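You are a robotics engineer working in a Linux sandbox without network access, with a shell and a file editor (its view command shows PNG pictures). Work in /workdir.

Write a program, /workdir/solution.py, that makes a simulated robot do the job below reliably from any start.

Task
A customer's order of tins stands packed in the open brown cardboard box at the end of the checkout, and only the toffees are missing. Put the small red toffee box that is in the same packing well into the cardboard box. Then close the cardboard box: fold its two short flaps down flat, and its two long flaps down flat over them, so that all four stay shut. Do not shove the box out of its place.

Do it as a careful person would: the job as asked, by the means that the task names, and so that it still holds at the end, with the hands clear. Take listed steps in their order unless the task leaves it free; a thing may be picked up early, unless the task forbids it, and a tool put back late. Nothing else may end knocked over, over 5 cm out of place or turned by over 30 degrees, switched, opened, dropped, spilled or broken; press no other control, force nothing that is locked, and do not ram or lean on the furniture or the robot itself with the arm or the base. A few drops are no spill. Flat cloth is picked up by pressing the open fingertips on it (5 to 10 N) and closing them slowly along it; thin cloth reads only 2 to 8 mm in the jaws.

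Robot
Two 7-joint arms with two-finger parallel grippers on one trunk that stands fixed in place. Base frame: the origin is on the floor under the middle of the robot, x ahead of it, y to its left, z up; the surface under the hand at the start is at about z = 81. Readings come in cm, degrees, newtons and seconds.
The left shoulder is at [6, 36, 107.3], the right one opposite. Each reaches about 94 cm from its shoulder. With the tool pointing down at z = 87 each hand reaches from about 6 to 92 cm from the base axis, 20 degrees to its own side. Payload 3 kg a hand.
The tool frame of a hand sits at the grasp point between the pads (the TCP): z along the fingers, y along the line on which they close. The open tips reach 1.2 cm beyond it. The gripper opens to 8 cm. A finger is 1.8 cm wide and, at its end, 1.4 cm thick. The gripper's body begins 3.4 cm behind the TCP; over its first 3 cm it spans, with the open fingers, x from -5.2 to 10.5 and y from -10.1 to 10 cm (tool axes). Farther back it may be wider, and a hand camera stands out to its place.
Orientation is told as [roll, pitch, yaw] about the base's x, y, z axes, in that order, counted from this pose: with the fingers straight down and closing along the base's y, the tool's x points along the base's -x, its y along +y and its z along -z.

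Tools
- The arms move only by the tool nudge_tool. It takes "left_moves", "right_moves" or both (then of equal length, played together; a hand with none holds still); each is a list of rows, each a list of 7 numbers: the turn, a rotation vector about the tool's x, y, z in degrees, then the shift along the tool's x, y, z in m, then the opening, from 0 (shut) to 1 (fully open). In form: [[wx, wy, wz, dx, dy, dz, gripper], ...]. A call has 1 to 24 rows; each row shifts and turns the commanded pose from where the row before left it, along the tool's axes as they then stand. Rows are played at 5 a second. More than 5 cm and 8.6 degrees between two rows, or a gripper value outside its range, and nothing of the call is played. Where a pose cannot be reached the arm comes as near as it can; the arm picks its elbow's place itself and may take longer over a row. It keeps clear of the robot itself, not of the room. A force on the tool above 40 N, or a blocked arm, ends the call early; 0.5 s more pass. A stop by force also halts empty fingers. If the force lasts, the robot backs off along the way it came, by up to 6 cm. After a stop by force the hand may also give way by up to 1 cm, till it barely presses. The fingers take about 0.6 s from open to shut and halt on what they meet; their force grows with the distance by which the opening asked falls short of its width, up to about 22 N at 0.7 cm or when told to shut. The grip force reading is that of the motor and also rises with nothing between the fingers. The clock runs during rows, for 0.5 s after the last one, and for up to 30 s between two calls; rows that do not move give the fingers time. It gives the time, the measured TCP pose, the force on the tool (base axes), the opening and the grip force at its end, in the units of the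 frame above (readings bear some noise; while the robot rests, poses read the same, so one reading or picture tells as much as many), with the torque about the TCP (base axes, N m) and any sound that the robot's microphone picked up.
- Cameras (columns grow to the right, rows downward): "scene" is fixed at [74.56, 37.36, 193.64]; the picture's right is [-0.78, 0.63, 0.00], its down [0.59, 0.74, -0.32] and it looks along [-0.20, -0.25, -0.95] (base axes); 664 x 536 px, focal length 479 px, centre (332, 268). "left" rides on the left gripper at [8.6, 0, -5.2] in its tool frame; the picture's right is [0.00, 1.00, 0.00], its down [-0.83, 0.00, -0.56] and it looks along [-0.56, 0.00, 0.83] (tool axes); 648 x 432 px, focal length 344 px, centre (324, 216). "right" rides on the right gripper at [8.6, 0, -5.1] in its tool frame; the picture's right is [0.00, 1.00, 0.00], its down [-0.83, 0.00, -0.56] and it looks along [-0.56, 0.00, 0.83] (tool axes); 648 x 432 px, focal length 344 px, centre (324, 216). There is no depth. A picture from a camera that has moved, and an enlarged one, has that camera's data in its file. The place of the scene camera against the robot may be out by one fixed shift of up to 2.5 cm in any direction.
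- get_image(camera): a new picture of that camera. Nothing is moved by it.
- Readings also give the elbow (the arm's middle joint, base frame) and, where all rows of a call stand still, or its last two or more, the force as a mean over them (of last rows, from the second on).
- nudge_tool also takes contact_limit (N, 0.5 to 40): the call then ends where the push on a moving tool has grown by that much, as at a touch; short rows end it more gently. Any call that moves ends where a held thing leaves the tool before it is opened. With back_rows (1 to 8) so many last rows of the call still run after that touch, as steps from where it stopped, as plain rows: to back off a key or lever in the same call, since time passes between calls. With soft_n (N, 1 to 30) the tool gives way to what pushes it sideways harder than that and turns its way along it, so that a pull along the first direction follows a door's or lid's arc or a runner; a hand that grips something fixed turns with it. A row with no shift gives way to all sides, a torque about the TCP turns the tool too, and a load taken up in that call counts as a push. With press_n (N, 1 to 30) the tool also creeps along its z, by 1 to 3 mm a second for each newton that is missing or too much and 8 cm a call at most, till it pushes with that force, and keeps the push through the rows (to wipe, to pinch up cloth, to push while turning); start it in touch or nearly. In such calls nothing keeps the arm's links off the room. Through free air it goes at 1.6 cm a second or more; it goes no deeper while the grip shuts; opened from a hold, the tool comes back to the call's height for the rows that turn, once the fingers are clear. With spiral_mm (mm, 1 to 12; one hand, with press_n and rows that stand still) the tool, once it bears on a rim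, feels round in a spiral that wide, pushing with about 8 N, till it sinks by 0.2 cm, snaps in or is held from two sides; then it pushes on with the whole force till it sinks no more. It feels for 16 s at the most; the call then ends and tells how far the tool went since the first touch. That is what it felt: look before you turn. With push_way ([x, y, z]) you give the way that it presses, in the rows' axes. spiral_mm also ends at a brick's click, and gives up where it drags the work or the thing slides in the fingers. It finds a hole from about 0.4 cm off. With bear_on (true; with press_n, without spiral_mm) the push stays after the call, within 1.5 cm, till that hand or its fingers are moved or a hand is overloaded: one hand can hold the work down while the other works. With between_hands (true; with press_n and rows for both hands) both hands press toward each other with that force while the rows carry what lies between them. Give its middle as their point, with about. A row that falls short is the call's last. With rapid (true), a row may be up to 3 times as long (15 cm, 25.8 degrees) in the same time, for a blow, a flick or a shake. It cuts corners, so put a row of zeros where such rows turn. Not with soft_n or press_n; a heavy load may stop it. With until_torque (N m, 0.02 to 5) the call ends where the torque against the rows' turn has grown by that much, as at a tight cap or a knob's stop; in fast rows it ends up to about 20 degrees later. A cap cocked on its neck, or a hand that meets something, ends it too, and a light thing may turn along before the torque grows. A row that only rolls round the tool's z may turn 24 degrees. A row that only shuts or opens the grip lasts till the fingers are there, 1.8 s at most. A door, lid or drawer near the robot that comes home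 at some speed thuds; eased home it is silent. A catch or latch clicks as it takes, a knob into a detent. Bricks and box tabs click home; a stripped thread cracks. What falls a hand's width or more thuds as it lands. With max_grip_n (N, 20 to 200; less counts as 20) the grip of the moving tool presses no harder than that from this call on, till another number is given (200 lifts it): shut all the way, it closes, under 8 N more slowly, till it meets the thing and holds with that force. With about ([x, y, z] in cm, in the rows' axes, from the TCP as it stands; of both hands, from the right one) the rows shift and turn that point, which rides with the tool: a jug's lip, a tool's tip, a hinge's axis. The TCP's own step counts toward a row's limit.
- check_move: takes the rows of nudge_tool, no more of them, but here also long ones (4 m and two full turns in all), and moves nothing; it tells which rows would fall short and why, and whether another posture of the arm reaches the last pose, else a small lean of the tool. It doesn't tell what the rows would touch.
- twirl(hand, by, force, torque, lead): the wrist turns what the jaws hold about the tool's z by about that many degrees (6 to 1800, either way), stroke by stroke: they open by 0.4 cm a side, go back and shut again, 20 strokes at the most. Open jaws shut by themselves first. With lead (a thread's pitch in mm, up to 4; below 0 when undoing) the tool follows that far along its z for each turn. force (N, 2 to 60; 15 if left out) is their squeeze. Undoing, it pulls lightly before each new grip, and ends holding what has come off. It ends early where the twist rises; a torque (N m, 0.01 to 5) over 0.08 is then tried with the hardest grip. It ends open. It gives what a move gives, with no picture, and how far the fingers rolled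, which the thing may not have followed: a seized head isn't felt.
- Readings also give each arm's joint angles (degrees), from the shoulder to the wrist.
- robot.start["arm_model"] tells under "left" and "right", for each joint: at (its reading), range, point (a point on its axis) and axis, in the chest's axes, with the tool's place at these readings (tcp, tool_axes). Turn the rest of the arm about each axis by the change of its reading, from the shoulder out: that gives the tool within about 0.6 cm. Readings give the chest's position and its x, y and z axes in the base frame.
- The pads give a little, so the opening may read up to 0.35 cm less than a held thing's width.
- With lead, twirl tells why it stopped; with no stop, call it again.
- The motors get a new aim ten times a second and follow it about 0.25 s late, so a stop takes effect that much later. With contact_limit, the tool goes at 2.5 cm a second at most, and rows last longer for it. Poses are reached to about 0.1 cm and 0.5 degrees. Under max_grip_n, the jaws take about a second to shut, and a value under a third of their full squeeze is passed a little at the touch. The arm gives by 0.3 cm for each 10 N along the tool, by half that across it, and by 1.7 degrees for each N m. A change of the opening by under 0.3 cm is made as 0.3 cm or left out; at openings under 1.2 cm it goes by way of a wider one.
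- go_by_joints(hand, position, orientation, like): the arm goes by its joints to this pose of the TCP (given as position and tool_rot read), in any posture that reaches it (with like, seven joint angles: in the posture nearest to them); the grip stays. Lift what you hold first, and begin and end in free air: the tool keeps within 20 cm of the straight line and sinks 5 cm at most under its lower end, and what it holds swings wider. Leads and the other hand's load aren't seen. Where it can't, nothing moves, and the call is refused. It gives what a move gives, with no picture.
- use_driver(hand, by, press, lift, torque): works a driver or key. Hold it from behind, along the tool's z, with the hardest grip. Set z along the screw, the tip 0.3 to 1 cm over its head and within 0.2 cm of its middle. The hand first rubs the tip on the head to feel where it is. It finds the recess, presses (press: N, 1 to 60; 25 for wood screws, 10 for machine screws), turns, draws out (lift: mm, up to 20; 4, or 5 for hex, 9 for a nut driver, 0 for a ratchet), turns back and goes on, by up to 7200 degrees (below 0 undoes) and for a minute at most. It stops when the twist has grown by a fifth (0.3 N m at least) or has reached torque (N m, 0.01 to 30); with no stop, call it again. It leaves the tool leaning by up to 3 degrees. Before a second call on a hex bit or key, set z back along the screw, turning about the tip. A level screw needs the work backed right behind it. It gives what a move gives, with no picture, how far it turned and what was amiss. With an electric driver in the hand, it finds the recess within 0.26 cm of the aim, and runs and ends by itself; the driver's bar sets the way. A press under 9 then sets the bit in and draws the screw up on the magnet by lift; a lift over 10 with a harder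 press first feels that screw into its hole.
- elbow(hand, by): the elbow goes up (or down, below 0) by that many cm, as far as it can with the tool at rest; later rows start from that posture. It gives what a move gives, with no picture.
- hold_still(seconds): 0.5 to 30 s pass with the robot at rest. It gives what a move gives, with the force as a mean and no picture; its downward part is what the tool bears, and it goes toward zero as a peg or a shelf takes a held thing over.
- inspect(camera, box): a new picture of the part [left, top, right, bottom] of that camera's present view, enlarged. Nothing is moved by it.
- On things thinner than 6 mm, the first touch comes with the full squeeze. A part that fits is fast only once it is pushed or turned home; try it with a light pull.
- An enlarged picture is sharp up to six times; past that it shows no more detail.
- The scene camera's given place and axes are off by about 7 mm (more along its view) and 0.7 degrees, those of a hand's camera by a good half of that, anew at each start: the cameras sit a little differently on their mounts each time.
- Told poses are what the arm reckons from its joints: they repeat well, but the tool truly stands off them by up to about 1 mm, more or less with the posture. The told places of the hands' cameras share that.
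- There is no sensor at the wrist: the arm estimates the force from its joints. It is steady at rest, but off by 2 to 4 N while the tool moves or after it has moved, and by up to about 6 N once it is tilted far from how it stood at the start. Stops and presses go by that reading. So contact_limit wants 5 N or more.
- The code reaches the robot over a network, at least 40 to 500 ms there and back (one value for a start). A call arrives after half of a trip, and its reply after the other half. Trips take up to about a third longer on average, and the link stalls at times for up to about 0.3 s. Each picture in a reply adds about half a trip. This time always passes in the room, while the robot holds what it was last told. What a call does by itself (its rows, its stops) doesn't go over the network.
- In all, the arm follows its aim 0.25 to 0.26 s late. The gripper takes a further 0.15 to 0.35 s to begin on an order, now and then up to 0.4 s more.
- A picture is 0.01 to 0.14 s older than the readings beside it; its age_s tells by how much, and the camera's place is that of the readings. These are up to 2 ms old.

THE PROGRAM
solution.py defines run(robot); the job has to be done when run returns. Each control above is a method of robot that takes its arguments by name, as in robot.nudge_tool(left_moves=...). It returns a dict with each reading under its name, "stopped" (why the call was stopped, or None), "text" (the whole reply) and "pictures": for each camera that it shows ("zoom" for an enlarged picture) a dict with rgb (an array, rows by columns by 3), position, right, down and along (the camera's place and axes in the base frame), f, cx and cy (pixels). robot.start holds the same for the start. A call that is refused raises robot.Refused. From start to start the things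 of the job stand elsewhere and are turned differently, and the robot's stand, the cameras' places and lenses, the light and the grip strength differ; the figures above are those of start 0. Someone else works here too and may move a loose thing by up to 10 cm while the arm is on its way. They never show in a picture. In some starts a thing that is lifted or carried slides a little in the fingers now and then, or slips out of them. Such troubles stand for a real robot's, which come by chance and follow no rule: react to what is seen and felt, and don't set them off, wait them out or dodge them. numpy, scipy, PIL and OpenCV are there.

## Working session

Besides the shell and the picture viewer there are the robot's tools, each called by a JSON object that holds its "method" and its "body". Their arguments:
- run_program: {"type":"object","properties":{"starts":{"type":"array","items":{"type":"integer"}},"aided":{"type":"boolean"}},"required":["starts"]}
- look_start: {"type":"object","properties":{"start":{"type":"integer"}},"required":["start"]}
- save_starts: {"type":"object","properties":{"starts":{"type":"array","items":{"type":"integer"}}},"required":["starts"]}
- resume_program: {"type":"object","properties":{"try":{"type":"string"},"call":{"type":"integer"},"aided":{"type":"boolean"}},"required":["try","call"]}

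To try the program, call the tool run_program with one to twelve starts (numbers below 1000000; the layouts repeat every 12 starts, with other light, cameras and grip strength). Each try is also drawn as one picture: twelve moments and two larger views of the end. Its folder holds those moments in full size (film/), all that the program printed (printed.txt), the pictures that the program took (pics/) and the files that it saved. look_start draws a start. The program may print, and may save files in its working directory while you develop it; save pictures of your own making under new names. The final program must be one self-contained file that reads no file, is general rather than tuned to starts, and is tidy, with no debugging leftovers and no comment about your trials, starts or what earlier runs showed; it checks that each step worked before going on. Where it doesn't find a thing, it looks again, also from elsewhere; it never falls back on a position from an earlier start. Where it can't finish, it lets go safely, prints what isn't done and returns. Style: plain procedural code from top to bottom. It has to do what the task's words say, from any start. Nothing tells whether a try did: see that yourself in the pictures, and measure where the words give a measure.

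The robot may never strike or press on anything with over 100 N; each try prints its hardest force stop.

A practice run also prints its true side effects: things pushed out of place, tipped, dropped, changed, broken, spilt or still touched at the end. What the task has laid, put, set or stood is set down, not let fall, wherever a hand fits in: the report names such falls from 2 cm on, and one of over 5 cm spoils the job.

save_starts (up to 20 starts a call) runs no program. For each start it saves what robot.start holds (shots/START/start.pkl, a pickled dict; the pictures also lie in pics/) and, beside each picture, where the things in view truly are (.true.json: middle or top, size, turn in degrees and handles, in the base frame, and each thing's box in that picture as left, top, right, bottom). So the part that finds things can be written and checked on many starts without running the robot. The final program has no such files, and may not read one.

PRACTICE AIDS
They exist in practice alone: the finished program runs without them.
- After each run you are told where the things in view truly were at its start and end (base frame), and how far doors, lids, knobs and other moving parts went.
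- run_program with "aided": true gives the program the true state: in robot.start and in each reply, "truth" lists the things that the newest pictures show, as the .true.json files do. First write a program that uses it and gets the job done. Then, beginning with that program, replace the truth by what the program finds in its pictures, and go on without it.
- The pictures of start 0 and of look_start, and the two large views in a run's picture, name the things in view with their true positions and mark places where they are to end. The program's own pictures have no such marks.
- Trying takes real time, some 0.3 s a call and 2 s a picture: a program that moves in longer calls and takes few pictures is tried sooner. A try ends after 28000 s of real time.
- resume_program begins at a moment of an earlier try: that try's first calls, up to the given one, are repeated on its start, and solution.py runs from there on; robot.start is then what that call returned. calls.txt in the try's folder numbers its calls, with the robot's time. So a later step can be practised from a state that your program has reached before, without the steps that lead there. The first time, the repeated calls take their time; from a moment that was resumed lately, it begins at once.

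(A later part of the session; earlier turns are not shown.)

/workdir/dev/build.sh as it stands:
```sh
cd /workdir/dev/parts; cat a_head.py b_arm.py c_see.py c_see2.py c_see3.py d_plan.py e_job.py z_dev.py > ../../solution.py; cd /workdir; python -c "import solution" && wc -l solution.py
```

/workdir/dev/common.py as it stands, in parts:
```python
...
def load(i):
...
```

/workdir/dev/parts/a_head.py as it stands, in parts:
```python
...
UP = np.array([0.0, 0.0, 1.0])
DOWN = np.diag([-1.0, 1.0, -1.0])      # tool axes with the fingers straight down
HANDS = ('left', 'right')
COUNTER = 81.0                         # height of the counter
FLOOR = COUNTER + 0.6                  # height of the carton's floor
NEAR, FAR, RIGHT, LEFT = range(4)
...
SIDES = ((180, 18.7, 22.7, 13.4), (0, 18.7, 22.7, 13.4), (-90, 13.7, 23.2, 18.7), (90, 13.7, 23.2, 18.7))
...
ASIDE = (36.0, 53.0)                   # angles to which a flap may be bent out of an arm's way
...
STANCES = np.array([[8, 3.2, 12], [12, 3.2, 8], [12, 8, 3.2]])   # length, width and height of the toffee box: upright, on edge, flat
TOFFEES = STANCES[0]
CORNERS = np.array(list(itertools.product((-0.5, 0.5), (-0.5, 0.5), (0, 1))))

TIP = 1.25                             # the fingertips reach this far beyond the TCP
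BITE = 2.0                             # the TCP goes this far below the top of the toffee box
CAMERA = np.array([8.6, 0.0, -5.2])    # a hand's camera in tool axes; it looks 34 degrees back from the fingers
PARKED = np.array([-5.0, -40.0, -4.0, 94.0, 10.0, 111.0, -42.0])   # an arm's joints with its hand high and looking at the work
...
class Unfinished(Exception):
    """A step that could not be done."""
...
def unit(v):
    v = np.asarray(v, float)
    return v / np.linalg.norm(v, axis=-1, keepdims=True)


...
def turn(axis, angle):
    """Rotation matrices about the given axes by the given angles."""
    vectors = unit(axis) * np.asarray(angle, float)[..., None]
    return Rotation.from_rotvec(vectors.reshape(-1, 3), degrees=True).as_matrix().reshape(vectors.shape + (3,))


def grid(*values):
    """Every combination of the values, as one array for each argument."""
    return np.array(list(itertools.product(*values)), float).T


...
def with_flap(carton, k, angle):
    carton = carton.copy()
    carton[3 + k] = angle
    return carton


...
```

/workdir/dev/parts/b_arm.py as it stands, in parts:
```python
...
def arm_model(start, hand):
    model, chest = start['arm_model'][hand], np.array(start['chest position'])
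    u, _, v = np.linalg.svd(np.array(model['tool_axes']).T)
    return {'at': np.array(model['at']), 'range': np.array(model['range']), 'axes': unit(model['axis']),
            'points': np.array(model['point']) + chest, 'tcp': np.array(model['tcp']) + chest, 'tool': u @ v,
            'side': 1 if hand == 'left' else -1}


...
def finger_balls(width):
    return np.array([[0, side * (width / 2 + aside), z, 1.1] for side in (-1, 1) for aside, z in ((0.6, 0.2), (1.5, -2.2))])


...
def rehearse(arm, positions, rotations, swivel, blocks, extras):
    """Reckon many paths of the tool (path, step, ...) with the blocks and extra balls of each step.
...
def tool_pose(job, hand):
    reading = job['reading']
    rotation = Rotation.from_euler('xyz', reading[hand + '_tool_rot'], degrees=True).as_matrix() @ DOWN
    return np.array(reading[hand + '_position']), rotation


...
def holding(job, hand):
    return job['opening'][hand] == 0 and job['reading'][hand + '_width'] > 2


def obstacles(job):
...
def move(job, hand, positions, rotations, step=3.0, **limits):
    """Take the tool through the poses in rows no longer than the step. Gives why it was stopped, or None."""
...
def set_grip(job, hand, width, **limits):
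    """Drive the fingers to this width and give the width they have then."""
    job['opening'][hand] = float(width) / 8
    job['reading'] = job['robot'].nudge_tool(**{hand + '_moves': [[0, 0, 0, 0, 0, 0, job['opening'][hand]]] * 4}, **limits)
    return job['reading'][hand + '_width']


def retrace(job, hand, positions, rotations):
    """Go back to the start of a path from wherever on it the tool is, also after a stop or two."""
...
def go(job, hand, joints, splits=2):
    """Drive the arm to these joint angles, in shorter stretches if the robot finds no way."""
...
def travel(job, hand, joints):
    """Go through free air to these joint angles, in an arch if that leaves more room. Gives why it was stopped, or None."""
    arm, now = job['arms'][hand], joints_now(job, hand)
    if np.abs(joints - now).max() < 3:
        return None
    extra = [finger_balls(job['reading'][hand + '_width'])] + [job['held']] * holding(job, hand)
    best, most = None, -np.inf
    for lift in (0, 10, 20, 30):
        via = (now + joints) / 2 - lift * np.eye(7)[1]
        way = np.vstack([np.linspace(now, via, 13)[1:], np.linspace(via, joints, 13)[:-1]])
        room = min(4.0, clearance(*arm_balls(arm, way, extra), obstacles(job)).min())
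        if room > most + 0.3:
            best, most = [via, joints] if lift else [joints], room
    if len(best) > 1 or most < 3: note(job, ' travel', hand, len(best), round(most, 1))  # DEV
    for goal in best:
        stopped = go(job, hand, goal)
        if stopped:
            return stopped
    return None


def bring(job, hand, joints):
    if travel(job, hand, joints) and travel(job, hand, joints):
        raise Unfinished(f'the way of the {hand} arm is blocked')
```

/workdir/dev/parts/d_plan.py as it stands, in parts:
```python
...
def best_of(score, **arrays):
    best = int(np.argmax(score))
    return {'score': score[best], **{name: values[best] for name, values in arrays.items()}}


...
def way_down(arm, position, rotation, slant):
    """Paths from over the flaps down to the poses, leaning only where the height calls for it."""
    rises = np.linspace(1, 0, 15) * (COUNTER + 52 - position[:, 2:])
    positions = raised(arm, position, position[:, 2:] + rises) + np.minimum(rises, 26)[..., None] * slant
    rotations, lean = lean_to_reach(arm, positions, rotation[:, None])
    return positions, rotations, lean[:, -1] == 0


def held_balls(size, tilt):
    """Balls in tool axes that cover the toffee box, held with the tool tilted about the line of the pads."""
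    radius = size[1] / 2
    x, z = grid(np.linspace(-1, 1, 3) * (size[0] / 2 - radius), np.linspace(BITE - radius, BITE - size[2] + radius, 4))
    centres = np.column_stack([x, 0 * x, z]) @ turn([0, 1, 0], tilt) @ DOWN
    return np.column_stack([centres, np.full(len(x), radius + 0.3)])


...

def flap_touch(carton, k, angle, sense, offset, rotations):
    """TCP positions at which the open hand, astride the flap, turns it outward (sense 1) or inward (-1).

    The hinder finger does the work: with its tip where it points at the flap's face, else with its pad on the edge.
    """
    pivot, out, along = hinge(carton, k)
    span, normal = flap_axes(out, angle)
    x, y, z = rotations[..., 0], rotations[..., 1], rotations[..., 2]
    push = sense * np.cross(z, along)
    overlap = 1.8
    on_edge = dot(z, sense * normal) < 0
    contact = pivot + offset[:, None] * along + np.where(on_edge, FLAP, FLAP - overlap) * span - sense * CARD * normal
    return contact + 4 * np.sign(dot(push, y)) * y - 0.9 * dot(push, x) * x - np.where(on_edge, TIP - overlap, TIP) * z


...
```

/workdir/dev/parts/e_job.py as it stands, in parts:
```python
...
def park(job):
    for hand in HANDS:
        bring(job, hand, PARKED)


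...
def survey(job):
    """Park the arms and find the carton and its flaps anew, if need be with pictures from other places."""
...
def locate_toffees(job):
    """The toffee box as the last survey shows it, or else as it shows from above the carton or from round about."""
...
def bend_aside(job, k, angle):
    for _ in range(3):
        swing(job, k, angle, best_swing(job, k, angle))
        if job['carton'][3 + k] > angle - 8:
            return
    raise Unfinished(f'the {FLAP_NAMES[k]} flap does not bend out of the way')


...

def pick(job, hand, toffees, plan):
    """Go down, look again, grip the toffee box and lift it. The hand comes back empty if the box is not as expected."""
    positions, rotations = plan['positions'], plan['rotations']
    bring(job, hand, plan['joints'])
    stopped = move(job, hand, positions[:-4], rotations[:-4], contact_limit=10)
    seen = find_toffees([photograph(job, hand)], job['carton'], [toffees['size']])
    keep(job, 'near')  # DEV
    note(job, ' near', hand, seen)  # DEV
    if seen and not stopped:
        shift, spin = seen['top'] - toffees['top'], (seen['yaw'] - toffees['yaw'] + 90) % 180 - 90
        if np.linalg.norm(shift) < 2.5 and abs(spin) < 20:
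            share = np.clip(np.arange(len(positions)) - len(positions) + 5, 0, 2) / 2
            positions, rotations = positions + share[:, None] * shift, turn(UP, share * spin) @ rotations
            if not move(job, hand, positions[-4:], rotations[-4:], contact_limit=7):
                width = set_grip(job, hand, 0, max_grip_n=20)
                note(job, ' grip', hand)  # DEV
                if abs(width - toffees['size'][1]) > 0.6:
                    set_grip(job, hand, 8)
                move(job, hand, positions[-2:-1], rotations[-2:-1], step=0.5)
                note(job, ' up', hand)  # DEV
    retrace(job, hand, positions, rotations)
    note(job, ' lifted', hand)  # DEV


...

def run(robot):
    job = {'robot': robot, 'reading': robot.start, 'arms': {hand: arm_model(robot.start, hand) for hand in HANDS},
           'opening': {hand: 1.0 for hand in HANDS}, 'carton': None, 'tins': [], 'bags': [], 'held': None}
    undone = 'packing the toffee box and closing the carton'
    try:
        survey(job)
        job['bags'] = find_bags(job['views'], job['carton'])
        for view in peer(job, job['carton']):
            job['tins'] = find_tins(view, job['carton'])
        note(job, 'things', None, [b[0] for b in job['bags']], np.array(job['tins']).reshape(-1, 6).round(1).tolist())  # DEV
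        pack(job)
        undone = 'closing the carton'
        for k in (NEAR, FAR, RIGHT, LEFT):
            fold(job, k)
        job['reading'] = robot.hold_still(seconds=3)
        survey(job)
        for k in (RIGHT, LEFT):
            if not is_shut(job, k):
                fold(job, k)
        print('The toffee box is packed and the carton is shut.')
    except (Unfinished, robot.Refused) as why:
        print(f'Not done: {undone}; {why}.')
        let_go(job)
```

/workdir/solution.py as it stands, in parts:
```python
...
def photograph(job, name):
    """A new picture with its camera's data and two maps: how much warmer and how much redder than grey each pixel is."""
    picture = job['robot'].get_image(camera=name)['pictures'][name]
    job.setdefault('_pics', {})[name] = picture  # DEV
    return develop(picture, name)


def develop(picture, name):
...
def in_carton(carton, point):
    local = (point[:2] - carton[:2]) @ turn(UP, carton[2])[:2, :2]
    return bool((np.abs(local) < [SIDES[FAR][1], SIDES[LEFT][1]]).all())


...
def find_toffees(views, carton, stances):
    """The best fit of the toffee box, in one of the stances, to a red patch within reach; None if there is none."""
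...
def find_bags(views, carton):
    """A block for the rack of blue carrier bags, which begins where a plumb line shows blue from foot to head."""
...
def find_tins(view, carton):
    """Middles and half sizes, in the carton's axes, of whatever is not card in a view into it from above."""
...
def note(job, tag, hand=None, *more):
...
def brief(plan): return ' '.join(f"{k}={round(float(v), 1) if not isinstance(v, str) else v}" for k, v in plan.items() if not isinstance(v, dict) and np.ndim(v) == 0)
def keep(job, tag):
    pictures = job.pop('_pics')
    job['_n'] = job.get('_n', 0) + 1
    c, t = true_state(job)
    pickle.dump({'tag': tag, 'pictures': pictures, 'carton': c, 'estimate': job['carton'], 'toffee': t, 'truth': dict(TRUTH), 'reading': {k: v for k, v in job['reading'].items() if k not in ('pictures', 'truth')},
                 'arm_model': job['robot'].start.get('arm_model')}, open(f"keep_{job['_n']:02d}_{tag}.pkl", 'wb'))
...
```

```bash
cd /workdir; for d in runs/012_*; do echo $d $(grep -o ' w[78]\.[0-9]*' $d/log.txt | tr -d '\n'); done; cat runs/012_start48/log.txt | cut -c1-200 | head -20; python - <<'EOF'
import json,glob
for s in range(12):
    f=glob.glob(f'/workdir/shots/{s}/pics/*scene*.true.json')
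    if not f: continue
    T=json.load(open(f[0]))
    T=T if isinstance(T,list) else T.get('things',T)
    print(s,[(t['name'],t.get('centre'),t.get('size') if 'mint' in t['name'] else '',t.get('yaw')) for t in T if t['name'] in('toffee box','mint box','cardboard box')])
EOF
```

```text
runs/012_start48 w8.02 w8.02 w8.02 w7.98 w7.98 w7.98 w7.98 w8.02 w8.02
runs/012_start49 w7.99 w7.99 w7.99 w7.99 w7.99 w7.99 w7.97 w7.97 w7.99 w7.99
runs/012_start50 w8.0 w8.0 w8.0 w8.0 w8.0 w8.0 w8.0 w8.0 w8.0 w8.0
runs/012_start51 w8.0 w7.97 w7.97 w8.0 w8.0 w8.0 w8.0 w8.0 w8.0
runs/012_start52 w8.01 w8.01 w8.01 w8.01 w8.01 w8.01 w8.01 w8.01 w7.98 w7.98 w7.98 w7.98
runs/012_start53 w8.02 w8.02 w8.02 w8.02 w8.02 w8.02 w8.02 w7.98 w7.98 w8.02 w8.02
runs/012_start54 w7.99 w7.99 w7.99 w7.99 w7.99 w7.99 w7.99 w7.99 w7.99 w7.99
runs/012_start55 w8.01 w8.01 w7.98 w7.98 w8.01 w8.01 w8.01 w8.01 w8.01 w8.01
runs/012_start56 w8.01 w8.01 w7.95 w7.95 w7.95 w7.95 w7.95 w7.95 w8.01 w8.01
runs/012_start57 w8.0 w8.0 w8.0 w8.0 w8.0 w8.0 w8.0 w8.0 w8.0 w8.0 w8.0 w8.0
runs/012_start58 w8.01 w8.01 w7.98 w7.98 w8.01 w8.01 w7.98 w7.98 w8.01 w8.01
runs/012_start59 w8.0 w7.94 w7.94 w7.97 w7.97 w7.97 w7.97 w7.94 w7.94
[5] survey | C[66.1 27.3  2.1  7.   5.   6.   4. ] T[62.0, 2.0, 87.0] y153.0 t0 [66.4 26.8  2.3  6.2  6.   5.8  5.1] 0.92
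[5] peer [66.4 26.8] hand=left score=1.9 room=15.3
[11] things [array([ 50., -61., 109.])] [[12.5, 8.1, 87.1, 3.8, 3.8, 5.5], [12.5, -7.8, 87.1, 3.6, 3.6, 5.5], [-13.4, 8.3, 87.1, 3.7, 3.5, 5.5], [-11.8, -6.7, 87.1, 1.9, 2.4, 5.5]]
[11] toffees {'top': array([62.3,  2. , 93. ]), 'yaw': np.float64(-21.626066930360366), 'size': array([ 8. ,  3.2, 12. ]), 'match': np.float64(0.9284063395241363)}
[11] pack hand=left tilt=18.0 aside=6.2 room=2.7 score=2.2 score=2.4 room=3.4 cant=15.0 swivel=-30.0
[32]  near l [ 62.5   0.3 102.9] F[ 0.8 -1.5  0.8] w8.02 {'top': array([62. ,  1.9, 93. ]), 'yaw': np.float64(154.1160442256496), 'size': array([ 8. ,  3.2, 12. ]), 'match': np.float64(0.8161594275028
[41]  grip l [62.1  1.9 91.1] F[-1.1 -1.5  2.1] w3.31 T[62.2, 2.6, 87.2] y156.0 t9
[43]  up l [62.   1.6 93.9] F[-0.4 -2.3 -1.2] w3.15 T[62.3, 2.6, 89.9] y154.0 t15
[48]  lifted l [ 62.5  -1.8 133. ] F[ 1.   2.3 -1.2] w3.15 T[64.4, -1.8, 129.3] y161.0 t31
[70]   stop l [66.4 26.8 91.8] F[ 0.3 -0.5  0.6] w3.15 T[66.1, 26.7, 87.6] y-178.0 t0 STOP:stopped in row 13 (left hand): the force on the tool changed
[70]  set l [66.4 26.8 91.8] F[ 0.3 -0.5  0.6] w3.15 STOP:stopped in row 13 (left hand): the force on the tool changed [-0.1 -0.   0.2]
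[80] survey [66.5 26.8  2.3  6.7  6.1  6.   5.3] 0.9
[80] toffees {'top': array([66.5, 26.2, 93.6]), 'yaw': np.float64(0.4483861611909781), 'size': array([ 8. ,  3.2, 12. ]), 'match': np.float64(0.8508760592461181)}
[80] swing 0 -90.0 hand=left score=2.4 room=2.7 lean=0.0 offset=0.0 roll=90.0 swivel=0.0
[102]   stop l [ 63.9  26.7 105.1] F[0.2 1.2 2.3] w8.02 | C[ 66.1  27.3   2.1 -90.    5.    6.    4. ] STOP:stopped in row 13 (left hand): the force on the tool changed heard=thud
[102]  arc l [ 63.9  26.7 105.1] F[0.2 1.2 2.3] w8.02 STOP:stopped in row 13 (left hand): the force on the tool changed heard=thud [ 0.1 -0.  -0. ]
[106] survey [ 66.5  26.9   2.2 -90.    5.9   6.2   5.2] 0.92
[106] swing 1 -90.0 hand=left score=1.6 room=2.1 lean=15.0 offset=-2.7 roll=-90.0 swivel=0.0
[128]   stop l [ 69.3  24.4 105.1] F[-0.8  1.6  1.8] w7.98 | C[ 66.1  27.3   2.1 -90.  -90.    6.1   4. ] STOP:stopped in row 13 (left hand): the force on the tool changed heard=thud
[128]  arc l [ 69.3  24.4 105.1] F[-0.8  1.6  1.8] w7.98 STOP:stopped in row 13 (left hand): the force on the tool changed heard=thud [-0.   0.  -0.1]
0 [('toffee box', [62.0, 2.0, 87.0], '', 153.0), ('cardboard box', [66.1, 27.3, 92.3], '', 2.0)]
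1 [('toffee box', [59.4, -15.5, 87.0], '', 165.0), ('cardboard box', [67.4, 9.1, 92.3], '', -5.0)]
2 [('toffee box', [60.1, -19.3, 87.0], '', -44.0), ('cardboard box', [65.7, 14.3, 92.3], '', -5.0)]
3 [('toffee box', [54.3, -14.0, 87.0], '', -101.0), ('cardboard box', [67.6, 16.7, 92.3], '', 5.0)]
4 [('toffee box', [61.4, -20.3, 87.0], '', -179.0), ('cardboard box', [70.9, 18.1, 92.3], '', -4.0)]
5 [('toffee box', [48.0, -13.0, 87.0], '', -112.0), ('cardboard box', [70.4, 6.6, 92.3], '', -7.0)]
6 [('toffee box', [55.5, -32.9, 87.0], '', 102.0), ('cardboard box', [64.0, 1.6, 92.3], '', -1.0)]
7 [('toffee box', [43.3, -30.5, 87.0], '', 120.0), ('cardboard box', [64.3, -4.4, 92.3], '', -4.0)]
8 [('toffee box', [42.5, -30.1, 87.0], '', 41.0), ('cardboard box', [63.7, -10.2, 92.3], '', -7.0)]
9 [('toffee box', [65.7, -21.2, 87.0], '', 109.0), ('cardboard box', [72.7, 1.0, 92.3], '', -4.0)]
10 [('toffee box', [50.6, -16.0, 87.0], '', 128.0), ('cardboard box', [68.6, 16.6, 92.3], '', -3.0)]
11 [('toffee box', [53.6, -6.8, 87.0], '', 109.0), ('cardboard box', [67.5, 23.0, 92.3], '', 4.0)]
```

```bash
cd /workdir; python - <<'EOF'
import pickle,glob,numpy as np
from PIL import Image
ims=[]
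for s in range(48,60):
    T={}
    for f in sorted(glob.glob(f'runs/012_start{s}/keep_*.pkl')):
        k=pickle.load(open(f,'rb'))
        if not T: k0=k
        for n,t in k['truth'].items(): T.setdefault(n,t)
    print(s,[(n,t.get('centre'),t.get('size') if 'mint' in n else '') for n,t in T.items() if 'flap' not in n and 'tin' not in n and 'carrier' not in n])
    ims.append(np.array(Image.fromarray(k0['pictures']['scene']['rgb']).resize((498,402))))
Image.fromarray(np.vstack([np.hstack(ims[i:i+4]) for i in (0,4,8)])).save('dev/a.png')
EOF
```

```text
48 [('toffee box', [62.0, 2.0, 87.0], ''), ('cardboard box', [66.1, 27.3, 92.3], ''), ('mint box', [77.2, -2.3, 85.0], [5.0, 2.2, 8.0])]
49 [('toffee box', [59.4, -15.5, 87.0], ''), ('cardboard box', [67.4, 9.1, 92.3], ''), ('mint box', [74.7, -21.6, 85.0], [5.0, 2.2, 8.0])]
50 [('toffee box', [60.1, -19.3, 87.0], ''), ('cardboard box', [65.7, 14.3, 92.3], ''), ('mint box', [72.9, -16.5, 85.0], [5.0, 2.2, 8.0])]
51 [('toffee box', [54.3, -14.0, 87.0], ''), ('cardboard box', [67.6, 16.7, 92.3], ''), ('mint box', [80.1, -12.3, 85.0], [5.0, 2.2, 8.0])]
52 [('toffee box', [61.4, -20.3, 87.0], ''), ('cardboard box', [70.9, 18.1, 92.3], ''), ('mint box', [78.6, -12.6, 85.0], [5.0, 2.2, 8.0])]
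53 [('toffee box', [48.0, -13.0, 87.0], ''), ('cardboard box', [70.4, 6.6, 92.3], ''), ('mint box', [76.8, -24.4, 85.0], [5.0, 2.2, 8.0])]
54 [('toffee box', [55.5, -32.9, 87.0], ''), ('cardboard box', [64.0, 1.6, 92.3], ''), ('mint box', [73.3, -28.6, 85.0], [5.0, 2.2, 8.0]), ('lane eight printer lid', [98.8, -46.4, 98.5], '')]
55 [('toffee box', [43.3, -30.4, 87.0], ''), ('cardboard box', [64.3, -4.4, 92.3], ''), ('mint box', [72.2, -35.0, 85.0], [5.0, 2.2, 8.0])]
56 [('toffee box', [42.5, -30.1, 87.0], ''), ('cardboard box', [63.7, -10.2, 92.3], ''), ('mint box', [70.1, -41.1, 85.0], [5.0, 2.2, 8.0])]
57 [('toffee box', [65.7, -21.2, 87.0], ''), ('cardboard box', [72.7, 1.0, 92.3], ''), ('mint box', [80.7, -29.6, 85.0], [5.0, 2.2, 8.0]), ('lane eight printer lid', [99.5, -51.2, 98.5], '')]
58 [('toffee box', [50.6, -16.0, 87.0], ''), ('cardboard box', [68.6, 16.6, 92.3], ''), ('mint box', [77.1, -13.9, 85.0], [5.0, 2.2, 8.0])]
59 [('toffee box', [53.6, -6.8, 87.0], ''), ('cardboard box', [67.5, 23.0, 92.3], ''), ('mint box', [79.5, -6.3, 85.0], [5.0, 2.2, 8.0])]
```

View /workdir/dev/a.png

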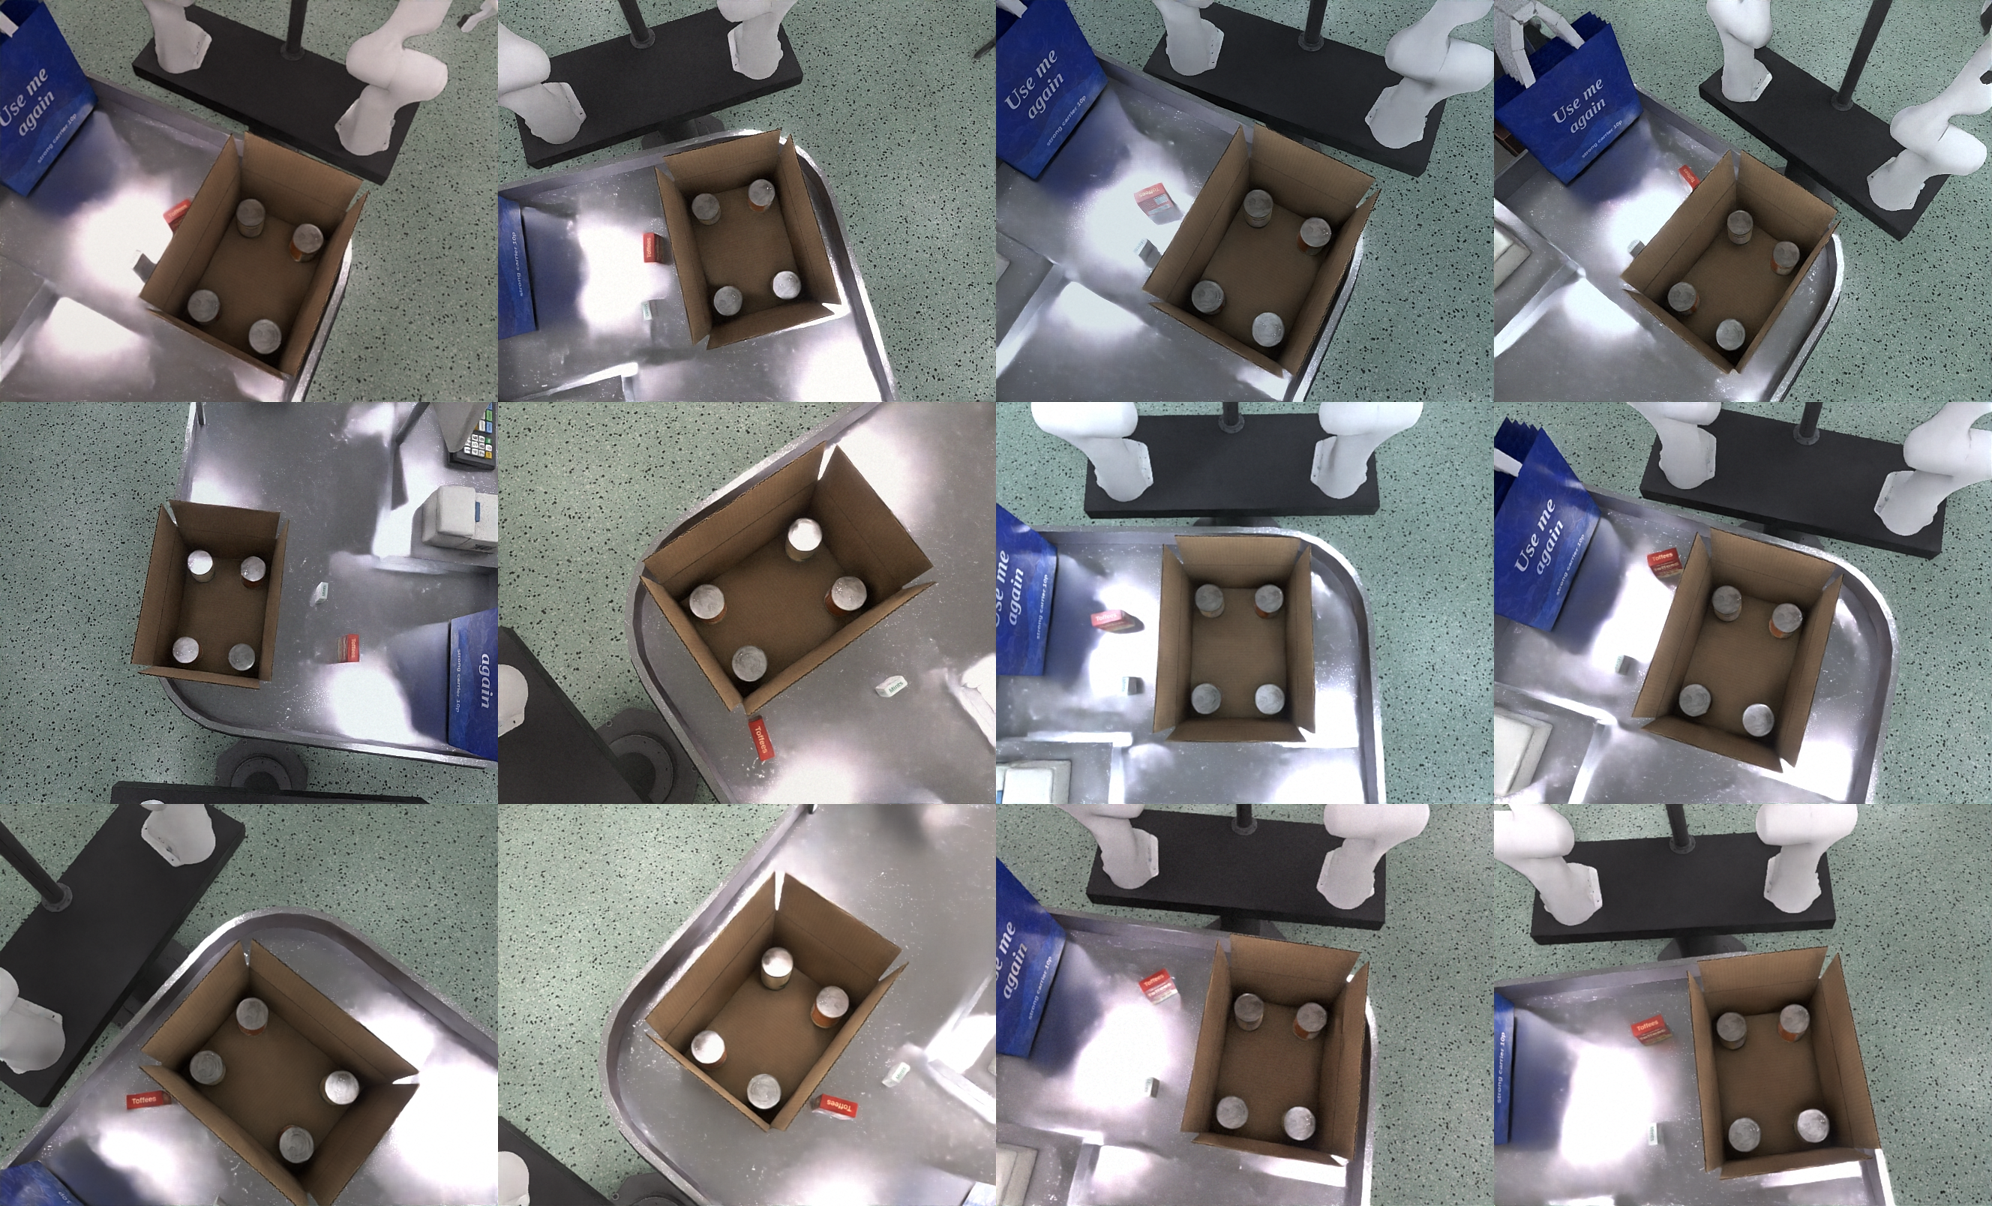

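```bash
cd /workdir; cp -r dev/parts dev/parts_v1; python - <<'EOF'
import re
p='dev/parts/d_plan.py'; s=open(p).read()
a=s.index('def held_balls'); b=s.index('def flap_touch')
new='''def hold_on(size, tilt):
    """How the hand holds the toffee box, with the tool tilted about the line of the pads.

    The height is the TCP's over the foot of the box; the balls, in tool axes, cover the box and the fingers as they let go.
    """
    height, release, radius = max(size[2] - BITE, TIP + 0.7), min(size[1] + 2.3, 8), min(size) / 2
    centres = grid(*[np.linspace(-1, 1, 4) * (length / 2 - radius) for length in size]).T + (size[2] / 2 - height) * UP
    centres = np.unique(centres, axis=0) @ turn([0, 1, 0], tilt) @ DOWN
    balls = np.vstack([np.column_stack([centres, np.full(len(centres), radius + 0.3)]), finger_balls(release)])
    return {'tilt': tilt, 'height': height, 'release': release, 'balls': balls, 'yaws': range(0, 360, 30)}


def away_from(carton, point):
    """The level direction from the nearest part of the carton to the point."""
    axes = turn(UP, carton[2])
    local = (point - [carton[0], carton[1], point[2]]) @ axes
    half = np.array([SIDES[FAR][1], SIDES[LEFT][1], 0])
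    return unit(axes @ (local - np.clip(local, -half, half) + 1e-6 * local))


def floor_spots(carton):
    x, y = grid((-6, -3, 0, 3), (-3, 0, 3))
    return np.array([carton[0], carton[1], FLOOR]) + np.column_stack([x, y, 0 * x]) @ turn(UP, carton[2]).T


def spot_beside(carton, point):
    """A spot on the counter, on the point's side of the carton and a hand's room away from its wall."""
    axes = turn(UP, carton[2])
    middle = np.array([carton[0], carton[1], COUNTER])
    return middle + axes @ [-7, np.copysign(SIDES[LEFT][1] + 17, (point - middle) @ axes[:, 1]), 0]


def plan_pick(job, hand, toffees, hold, flips=(0, 180), cants=(0, -8, 8, -15, 15)):
    """The roomiest way down to the toffee box.

    Next to a wall, the tool cants away from it; the sway is the shift that tips the box on its foot to that cant.
    """
    arm = job['arms'][hand]
    flip, cant, swivel = grid(flips, cants, (-60, -30, 0, 30, 60))
    canted = turn(UP, toffees['yaw'] + flip) @ turn([1, 0, 0], cant)
    position = np.tile(np.r_[toffees['top'][:2], COUNTER + hold['height']], (len(flip), 1))
    slant = 0.14 * away_from(job['carton'], toffees['top'])
    positions, rotations, upright = way_down(arm, position, canted @ turn([0, 1, 0], hold['tilt']) @ DOWN, slant)
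    steps = positions.shape[1]
    joints, room = rehearse(arm, positions, rotations, swivel, [obstacles(job)] * steps, [[finger_balls(8), hold['balls']]] * steps)
    room = np.where(upright, room, -np.inf)
    score = np.minimum(room, 3) + 0.05 * np.minimum(room, 6) - 0.04 * np.abs(cant) - 0.004 * np.abs(swivel) - 0.002 * np.abs(joints[:, 6] + 20)
    sway = hold['height'] * canted[:, :, 2] * [1, 1, 0]
    return {'hand': hand, **best_of(score, room=room, joints=joints, positions=positions, rotations=rotations, cant=cant, sway=sway)}


def plan_set_down(job, hand, hold, spots):
    """The roomiest way to stand the held box on one of the spots."""
    arm = job['arms'][hand]
    spot, yaw, swivel = grid(range(len(spots)), hold['yaws'], (-40, 0, 40))
    rotation = turn(UP, job['carton'][2] + yaw) @ turn([0, 1, 0], hold['tilt']) @ DOWN
    positions, rotations, upright = way_down(arm, spots[spot.astype(int)] + hold['height'] * UP, rotation, 0)
    if not upright.any():
        return {'score': -np.inf, 'room': -np.inf}
    positions, rotations, swivel = positions[upright], rotations[upright], swivel[upright]
    steps = positions.shape[1]
    joints, room = rehearse(arm, positions, rotations, swivel, [obstacles(job)] * steps, [[hold['balls']]] * steps)
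    score = np.minimum(room, 3) + 0.1 * np.minimum(room, 6) - 0.002 * np.abs(swivel) - 0.001 * np.abs(joints[:, 6] + 20)
    return best_of(score, room=room, joints=joints, positions=positions, rotations=rotations)


def plan_packing(job, toffees):
    """Choose the hand, its hold on the toffee box, and how far the near flap has to be out of the way."""
    options = []
    for aside in [job['carton'][3 + NEAR]] + [angle for angle in ASIDE if angle > job['carton'][3 + NEAR] + 8]:
        then = {**job, 'carton': with_flap(job['carton'], NEAR, aside)}
        for tilt, hand in itertools.product((0, -18, 18), HANDS):
            hold = hold_on(toffees['size'], tilt)
            pick = plan_pick(then, hand, toffees, hold)
            if pick['room'] > 0.5:
                room = min(pick['room'], plan_set_down(then, hand, hold, floor_spots(job['carton']))['room'])
                options.append({**pick, 'hold': hold, 'aside': aside, 'room': room,
                                'score': min(room, 3) - 0.03 * abs(pick['cant']) - 0.01 * aside})
                if room > 2.2 and not pick['cant']:
                    return options[-1]
        if any(option['room'] > 2.2 for option in options):
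            break
    return max(options, key=lambda option: option['score'], default={'room': -np.inf})


def plan_slide(job, hand, toffees, spot):
    """The roomiest way to put the fingertips on the toffee box, slide it to the spot and turn it parallel to the carton.

    The path has a way down, ten poses of sliding and turning, and a way up.
    """
    arm = job['arms'][hand]
    yaw, tilt, swivel = grid(range(0, 360, 30), (0, -15, 15, -28, 28), (-40, 0, 40))
    rotation = turn(UP, job['carton'][2] + yaw) @ turn([0, 1, 0], tilt) @ DOWN
    position = np.tile(toffees['top'] + TIP * UP, (len(yaw), 1))
    down, down_rotations, upright = way_down(arm, position, rotation, 0.14 * away_from(job['carton'], toffees['top']))
    share = np.linspace(0.2, 2, 10)
    along = position[:, None] + np.minimum(share, 1)[:, None] * (spot - toffees['top']) * [1, 1, 0]
    turned = turn(UP, np.maximum(share - 1, 0) * half_turn(job['carton'][2] - toffees['yaw'])) @ rotation[:, None]
    up, up_rotations, _ = way_down(arm, along[:, -1], turned[:, -1], 0)
    positions = np.concatenate([down, along, up[:, ::-1]], 1)
    rotations = np.concatenate([down_rotations, turned, up_rotations[:, ::-1]], 1)
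    steps = positions.shape[1]
    joints, room = rehearse(arm, positions, rotations, swivel, [obstacles(job)] * steps, [[finger_balls(4)]] * steps)
    room = np.where(upright, room, -np.inf)
    score = np.minimum(room, 3) - 0.03 * np.abs(tilt - 5) - 0.004 * np.abs(swivel) - 0.002 * np.abs(joints[:, 6] + 20)
    return {'hand': hand, **best_of(score, room=room, joints=joints, positions=positions, rotations=rotations,
                                    tilt=tilt, yaw=yaw,  # DEV
                                    )}


'''
s=s[:a]+new+s[b:]
s=s.replace("np.linspace(1, 0, 15) *","np.linspace(1, 0, DESCENT) *")
open(p,'w').write(s)

p='dev/parts/a_head.py'; s=open(p).read()
s=s.replace("TOFFEES = STANCES[0]\n","")
s=s.replace("CAMERA = np","DESCENT = 15                           # poses on a way down from over the flaps\nCAMERA = np")
s=s.replace('''def grid(''','''def half_turn(angle):
    """The angle brought within a quarter turn either way, for a thing that looks the same turned end for end."""
    return (angle + 90) % 180 - 90


def grid(''')
open(p,'w').write(s)

p='dev/parts/b_arm.py'; s=open(p).read()
s=s.replace("""    extra = [finger_balls(job['reading'][hand + '_width'])] + [job['held']] * holding(job, hand)""","""    extra = [job['hold']['balls'] if holding(job, hand) else finger_balls(job['reading'][hand + '_width'])]""")
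open(p,'w').write(s)

p='dev/parts/e_job.py'; s=open(p).read()
a=s.index('def pick('); b=s.index('def run(')
new='''def is_flat(toffees):
    return toffees['size'][2] < toffees['size'][1]


def wedge_on(job, hand, position, rotation):
    """Get the open fingers down over the box where it lies flat, as wide as they open. Gives why it was stopped, or None.

    One finger dips beside it and pushes it into line; then the hand comes level and presses down.
    """
    across, finger = rotation[:, 1], np.array([0, 4, TIP])
    dipped = turn(np.cross(UP, across), 12) @ rotation
    edge = np.r_[position[:2], COUNTER + STANCES.min()] + 4 * across
    beside = edge + 1.2 * across - 0.6 * UP - dipped @ finger
    pushed = edge - 1.2 * across - 0.6 * UP - dipped @ finger
    level = edge - 1.2 * across + 0.3 * UP - rotation @ finger
    return (move(job, hand, [beside + 2 * UP, beside], [dipped] * 2, step=0.7, contact_limit=7)
            or move(job, hand, [pushed, level], [dipped, rotation], step=0.3, contact_limit=12)
            or move(job, hand, [position - 1.2 * across], [rotation], step=0.15, contact_limit=30))


def grip(job, hand, toffees, position, rotation, sway):
    """From just over the toffee box, take hold of it and lift it a little. The fingers open again if they miss."""
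    if is_flat(toffees):
        stopped = wedge_on(job, hand, position, rotation)
    else:
        stopped = move(job, hand, [position, position + sway], [rotation] * 2, contact_limit=7)
    if not stopped and abs(set_grip(job, hand, 0, max_grip_n=20) - toffees['size'][1]) > 0.6:
        set_grip(job, hand, 8)
    note(job, ' grip', hand)  # DEV
    move(job, hand, [tool_pose(job, hand)[0] + 3 * UP], [rotation], step=0.5)
    note(job, ' up', hand)  # DEV


def pick(job, toffees, plan):
    """Go down, look again, grip the toffee box and lift it. The hand comes back empty if the box is not as expected."""
    hand, positions, rotations = plan['hand'], plan['positions'], plan['rotations']
    bring(job, hand, plan['joints'])
    stopped = move(job, hand, positions[:-4], rotations[:-4], contact_limit=10)
    seen = find_toffees([photograph(job, hand)], job['carton'], [toffees['size']])
    keep(job, 'near')  # DEV
    note(job, ' near', hand, seen)  # DEV
    if seen and not stopped:
        shift, spin = seen['top'] - toffees['top'], half_turn(seen['yaw'] - toffees['yaw'])
        if np.linalg.norm(shift) < 2.5 and abs(spin) < 20:
            share = np.clip(np.arange(DESCENT) - DESCENT + 5, 0, 2) / 2
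            positions, rotations = positions + share[:, None] * shift, turn(UP, share * spin) @ rotations
            if not move(job, hand, positions[-4:-1], rotations[-4:-1], contact_limit=7):
                grip(job, hand, toffees, positions[-1], rotations[-1], plan['sway'])
    retrace(job, hand, positions, rotations)
    note(job, ' lifted', hand)  # DEV


def set_down(job, hand, spots):
    """Carry the toffee box to one of the spots and let go once it stands. If it meets something sooner, it comes up again."""
    plan = plan_set_down(job, hand, job['hold'], spots)
    note(job, ' set down', None, brief(plan))  # DEV
    if plan['room'] < 0 or travel(job, hand, plan['joints']):
        note(job, ' carry stopped', hand)  # DEV
        return
    positions, rotations = plan['positions'], plan['rotations']
    if not move(job, hand, positions[:-1], rotations[:-1], contact_limit=10):
        move(job, hand, [positions[-1], positions[-1] - 1.5 * UP], [rotations[-1]] * 2, step=0.3, contact_limit=6)
    note(job, ' set', hand, tool_pose(job, hand)[0] - positions[-1])  # DEV
    if np.linalg.norm(tool_pose(job, hand)[0] - positions[-1]) < 4.5:
        set_grip(job, hand, job['hold']['release'])
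        note(job, ' open', hand)  # DEV
        position, rotation = tool_pose(job, hand)
        move(job, hand, [position + (STANCES.max() - job['hold']['height'] + 2) * UP], [rotation], step=0.7)
        note(job, ' off', hand)  # DEV
    retrace(job, hand, positions, rotations)


def carry(job, toffees, plan, spots):
    """Pick the toffee box up as planned and stand it on one of the spots, with a look after each try."""
    hand, job['hold'] = plan['hand'], plan['hold']
    pick(job, toffees, plan)
    for _ in range(3):
        if holding(job, hand):
            set_down(job, hand, spots)
        if not holding(job, hand):
            set_grip(job, hand, 8)
        survey(job)
        if job['opening'][hand] == 1:
            return
    raise Unfinished('something is in the way where the toffee box is to stand')


def slide(job, toffees, spot):
    """Press the fingertips lightly on the toffee box and slide it to the spot."""
    plan = max((plan_slide(job, hand, toffees, spot) for hand in HANDS), key=lambda plan: plan['score'])
    hand, positions, rotations = plan['hand'], plan['positions'], plan['rotations']
    note(job, 'slide', None, spot, brief(plan))  # DEV
    if plan['room'] < 0:
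        raise Unfinished('no arm has room to reach the toffee box')
    bring(job, hand, plan['joints'])
    set_grip(job, hand, 4 if is_flat(toffees) else 0)
    if move(job, hand, positions[:DESCENT - 1], rotations[:DESCENT - 1], contact_limit=8):
        retrace(job, hand, positions[:DESCENT], rotations[:DESCENT])
    else:
        move(job, hand, [positions[DESCENT - 1] - UP], [rotations[DESCENT - 1]], step=0.3, contact_limit=6)
        note(job, ' touch', hand)  # DEV
        level = (tool_pose(job, hand)[0] - positions[DESCENT]) * UP
        move(job, hand, positions[DESCENT:-DESCENT] + level, rotations[DESCENT:-DESCENT], step=1.5,
             press_n=7, push_way=(-UP @ rotations[DESCENT]).tolist())
        note(job, ' slid', hand)  # DEV
        retrace(job, hand, positions[:-DESCENT:-1], rotations[:-DESCENT:-1])
    set_grip(job, hand, 8)
    survey(job)


def stand_up(job, toffees, spot):
    """Take the fallen toffee box by its middle and set it on its end, a quarter turn about the line of the pads."""
    hold = hold_on(toffees['size'], -25)
    toffees = {**toffees, 'yaw': job['carton'][2] + half_turn(toffees['yaw'] - job['carton'][2])}
    plan = max((plan_pick(job, hand, toffees, hold, [0], [0]) for hand in HANDS), key=lambda plan: plan['score'])
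    note(job, 'stand up', None, spot, brief(plan))  # DEV
    if plan['room'] < 0:
        raise Unfinished('no arm has room to take the fallen toffee box')
    carry(job, toffees, {**plan, 'hold': {**hold, 'tilt': 65, 'height': toffees['size'][0] / 2, 'yaws': range(150, 211, 15)}}, spot[None])


def pack(job):
    """Get the toffee box into the carton. Each round begins with a look, as the box may have been moved or have slipped."""
    for _ in range(14):
        toffees = locate_toffees(job)
        if in_carton(job['carton'], toffees['top']):
            return
        spot = job['spot'] = spot_beside(job['carton'], toffees['top'])
        plan = {'room': -np.inf} if is_flat(toffees) else plan_packing(job, toffees)
        note(job, 'pack', None, brief(plan), plan.get('hold', {}).get('tilt'))  # DEV
        if plan['room'] > 0 and plan['aside'] > job['carton'][3 + NEAR]:
            bend_aside(job, NEAR, plan['aside'])
        elif plan['room'] > 0:
            carry(job, toffees, plan, floor_spots(job['carton']))
        elif np.linalg.norm((toffees['top'] - spot)[:2]) > 4 or abs(half_turn(toffees['yaw'] - job['carton'][2])) > 25:
            slide(job, toffees, spot)
        elif toffees['size'][2] < toffees['size'][0]:
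            stand_up(job, toffees, spot)
        else:
            raise Unfinished('no arm has room to take the toffee box into the carton')
    raise Unfinished('the toffee box could not be brought into the carton')


# ---------------------------------------------------------------- the job

def let_go(job):
    """Stand what a hand still holds on the counter, and clear the hands."""
    try:
        for hand in HANDS:
            if holding(job, hand):
                set_down(job, hand, job['spot'][None])
        park(job)
    except (Unfinished, job['robot'].Refused) as why:
        print('The hands could not be cleared:', why)


'''
s=s[:a]+new+s[b:]
s=s.replace("'held': None}","'hold': None, 'spot': None}")
open(p,'w').write(s)
EOF
bash dev/build.sh
cat > dev/t13.py <<'EOF'
import sys,pickle,glob,time; sys.path.insert(0,'/workdir')
from solution import *
import solution as S
def load(s):
    fs=sorted(glob.glob(f'/workdir/runs/012_start{s}/keep_*.pkl'))
    k=pickle.load(open(fs[0],'rb')); k2=pickle.load(open(fs[1],'rb'))
    start={**k['reading'],'arm_model':k['arm_model']}
    views=[develop(p,n) for n,p in k['pictures'].items()]
    job={'arms':{h:arm_model(start,h) for h in HANDS},'carton':k['carton'],'bags':find_bags(views,k['carton']),'tins':find_tins([develop(p,n) for n,p in k2['pictures'].items()][0],k['carton']),'views':views}
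    return job,k
if __name__=='__main__':
  for s in range(48,60):
    job,k=load(s)
    for near in (7,53):
        job['carton'][3]=near
        spot=spot_beside(job['carton'],np.array(k['toffee']['centre']))
        flat={'top':spot+3.2*UP,'yaw':job['carton'][2],'size':STANCES[2]}
        hold=hold_on(flat['size'],-25); h2={**hold,'tilt':65,'height':6,'yaws':range(150,211,15)}
        out=[]
        for h in HANDS:
            p=plan_pick(job,h,flat,hold,[0],[0]); d=plan_set_down(job,h,h2,spot[None])
            out.append(f"{h} pick {p['room']:.1f} ({p['score']:.1f}) down {d['room']:.1f} {d.get('joints') if d['room']>0 else ''}")
        pk=plan_packing(job,{'top':spot+12*UP,'yaw':job['carton'][2]+90,'size':STANCES[0]})
        pe=plan_packing(job,{'top':spot+8*UP,'yaw':job['carton'][2],'size':STANCES[1]})
        print(s,near,spot[:2],*out,'| then',round(pk['room'],1),'edge',round(pe['room'],1),flush=True)
EOF
time python dev/t13.py
```

```text
1089 solution.py
48 7 [60.3 -3.6] left pick 3.1 (3.0) down 8.7 [ 59.1  13.   -9.4  81.2 -63.2  81.1 -89.7] right pick 6.5 (3.2) down 6.3 [  26.1  -11.2    2.   117.7  -47.9   13.2 -127.8] | then 2.2 edge 2.2
48 53 [60.3 -3.6] left pick 6.2 (3.0) down 6.6 [ 59.1  13.   -9.4  81.2 -63.2  81.1 -89.7] right pick 6.5 (3.2) down 6.3 [  26.1  -11.2    2.   117.7  -47.9   13.2 -127.8] | then 3.0 edge 2.2
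49 7 [ 57.7 -20.9] left pick 3.4 (3.0) down 8.7 [ 68.4  41.3 -15.6  41.4 -55.8  83.9 -93.8] right pick 6.5 (3.2) down 5.1 [  10.4  -27.6    4.8  131.4  -53.    21.3 -118.2] | then 3.2 edge 2.3
49 53 [ 57.7 -20.9] left pick 4.0 (2.8) down 8.7 [ 82.8  47.2 -51.9  43.6 -27.8  77.  -99.5] right pick 6.5 (3.2) down 5.1 [  10.4  -27.6    4.8  131.4  -53.    21.3 -118.2] | then 2.7 edge 2.3
50 7 [ 55.9 -15.6] left pick 3.2 (3.0) down 8.7 [ 69.   25.7 -12.7  63.9 -59.2  83.6 -94.1] right pick 6.5 (3.2) down 5.1 [  19.6  -26.9    4.4  129.2  -58.6   29.5 -110.1] | then 2.7 edge 2.4
50 53 [ 55.9 -15.6] left pick 5.3 (2.9) down 5.7 [ 69.   25.7 -12.7  63.9 -59.2  83.6 -94.1] right pick 6.5 (3.2) down 5.1 [  19.6  -26.9    4.4  129.2  -58.6   29.5 -110.1] | then 3.2 edge 2.4
51 7 [ 63.3 -14.5] left pick 4.2 (2.9) down 8.7 [ 62.7  41.4 -15.9  41.5 -56.9  85.7 -87.9] right pick 6.5 (3.2) down 5.1 [  15.2  -14.7    2.9  120.8  -50.5   15.  -124.2] | then 2.5 edge 2.3
51 53 [ 63.3 -14.5] left pick 2.5 (2.3) down 8.4 [ 77.1  47.4 -52.4  43.7 -28.9  78.6 -93.5] right pick 6.5 (3.2) down 5.1 [  15.2  -14.7    2.9  120.8  -50.5   15.  -124.2] | then 3.0 edge 2.6
52 7 [ 61.7 -12. ] left pick 3.6 (3.1) down 8.7 [ 63.   26.5 -13.2  63.1 -58.4  78.8 -96.4] right pick 6.5 (3.2) down 6.7 [  16.2  -15.7    3.7  123.   -43.9   11.2 -131.9] | then 3.0 edge 2.5
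52 53 [ 61.7 -12. ] left pick 6.5 (3.0) down 7.1 [ 63.   26.5 -13.2  63.1 -58.4  78.8 -96.4] right pick 6.5 (3.2) down 6.7 [  16.2  -15.7    3.7  123.   -43.9   11.2 -131.9] | then 3.1 edge 2.5
53 7 [ 59.8 -23.1] left pick 3.7 (3.0) down 8.7 [ 67.7  43.5 -17.6  41.  -58.3  75.1 -81.7] right pick 6.5 (3.2) down 5.1 [   7.4  -25.     4.6  129.3  -52.9   19.8 -119. ] | then 3.0 edge 2.3
53 53 [ 59.8 -23.1] left pick 4.2 (2.8) down 8.7 [ 81.4  49.7 -53.4  43.3 -29.1  67.9 -87.4] right pick 6.5 (3.2) down 5.1 [   7.4  -25.     4.6  129.3  -52.9   19.8 -119. ] | then 2.4 edge 2.3
54 7 [ 56.3 -28.9] left pick 3.8 (2.9) down 6.7 [ 71.6  44.6 -19.   41.3 -59.4  67.5 -79.6] right pick 6.5 (3.2) down 3.0 [   3.3  -33.2    5.   135.2  -53.5   25.5 -116.1] | then 3.0 edge 2.4
54 53 [ 56.3 -28.9] left pick -1.0 (-1.5) down 3.7 [ 84.8  51.  -54.3  43.6 -29.5  60.1 -85.5] right pick 6.5 (3.2) down 3.0 [   3.3  -33.2    5.   135.2  -53.5   25.5 -116.1] | then 3.0 edge 2.4
55 7 [ 55.1 -34.5] left pick -inf (-inf) down 4.2 [  70.8   44.1  -17.3   41.3  -52.5   56.3 -100.3] right pick 6.5 (3.3) down 3.0 [  -4.2  -36.7    4.8  139.   -48.    21.3 -123.2] | then 3.0 edge 2.3
55 53 [ 55.1 -34.5] left pick -inf (-inf) down 0.7 [  84.2   49.8  -51.2   43.7  -22.4   50.  -107.3] right pick 6.5 (3.3) down 3.0 [  -4.2  -36.7    4.8  139.   -48.    21.3 -123.2] | then 3.0 edge 2.4
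56 7 [ 53.1 -39.9] left pick -inf (-inf) down 0.0 [  82.5   51.8  -49.7   43.9  -16.9   31.6 -115.5] right pick 5.5 (3.2) down 3.0 [  37.8  -47.5  -28.1  138.4  -78.5   44.7 -110.8] | then 2.8 edge 2.6
56 53 [ 53.1 -39.9] left pick -inf (-inf) down -3.2  right pick 5.5 (3.2) down 3.0 [  37.8  -47.5  -28.1  138.4  -78.5   44.7 -110.8] | then 3.1 edge 2.6
57 7 [ 63.7 -29.2] left pick -inf (-inf) down 4.3 [  62.5   43.9  -16.8   42.   -49.6   50.1 -106.4] right pick 6.5 (3.2) down 3.0 [   4.9  -19.7    3.1  123.   -59.9   27.4 -110.2] | then 3.2 edge 1.6
57 53 [ 63.7 -29.2] left pick -inf (-inf) down 2.1 [  75.9   49.4  -49.7   44.4  -19.4   44.2 -114.1] right pick 6.5 (3.2) down 3.0 [   4.9  -19.7    3.1  123.   -59.9   27.4 -110.2] | then 3.2 edge 1.6
58 7 [ 60.1 -13.7] left pick 3.4 (3.0) down 8.7 [ 65.   29.5 -13.5  58.4 -57.8  82.8 -96.4] right pick 5.5 (3.2) down 5.1 [  20.5  -18.8    2.8  122.3  -59.8   26.8 -110.6] | then 3.1 edge 2.7
58 53 [ 60.1 -13.7] left pick 5.5 (2.9) down 5.9 [ 65.   29.5 -13.5  58.4 -57.8  82.8 -96.4] right pick 5.5 (3.2) down 5.1 [  20.5  -18.8    2.8  122.3  -59.8   26.8 -110.6] | then 3.1 edge 2.7
59 7 [62.6 -8.1] left pick 4.6 (3.0) down 8.7 [ 61.1  26.4 -12.8  62.8 -59.1  84.8 -94. ] right pick 6.5 (3.2) down 5.1 [  26.2  -11.1    0.3  115.   -59.2   24.  -113.1] | then 2.3 edge 2.8
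59 53 [62.6 -8.1] left pick 4.9 (2.9) down 5.4 [ 61.1  26.4 -12.8  62.8 -59.1  84.8 -94. ] right pick 6.5 (3.2) down 5.1 [  26.2  -11.1    0.3  115.   -59.2   24.  -113.1] | then 3.2 edge 2.8
real	1m29.411s
user	1m28.095s
sys	0m0.167s
```

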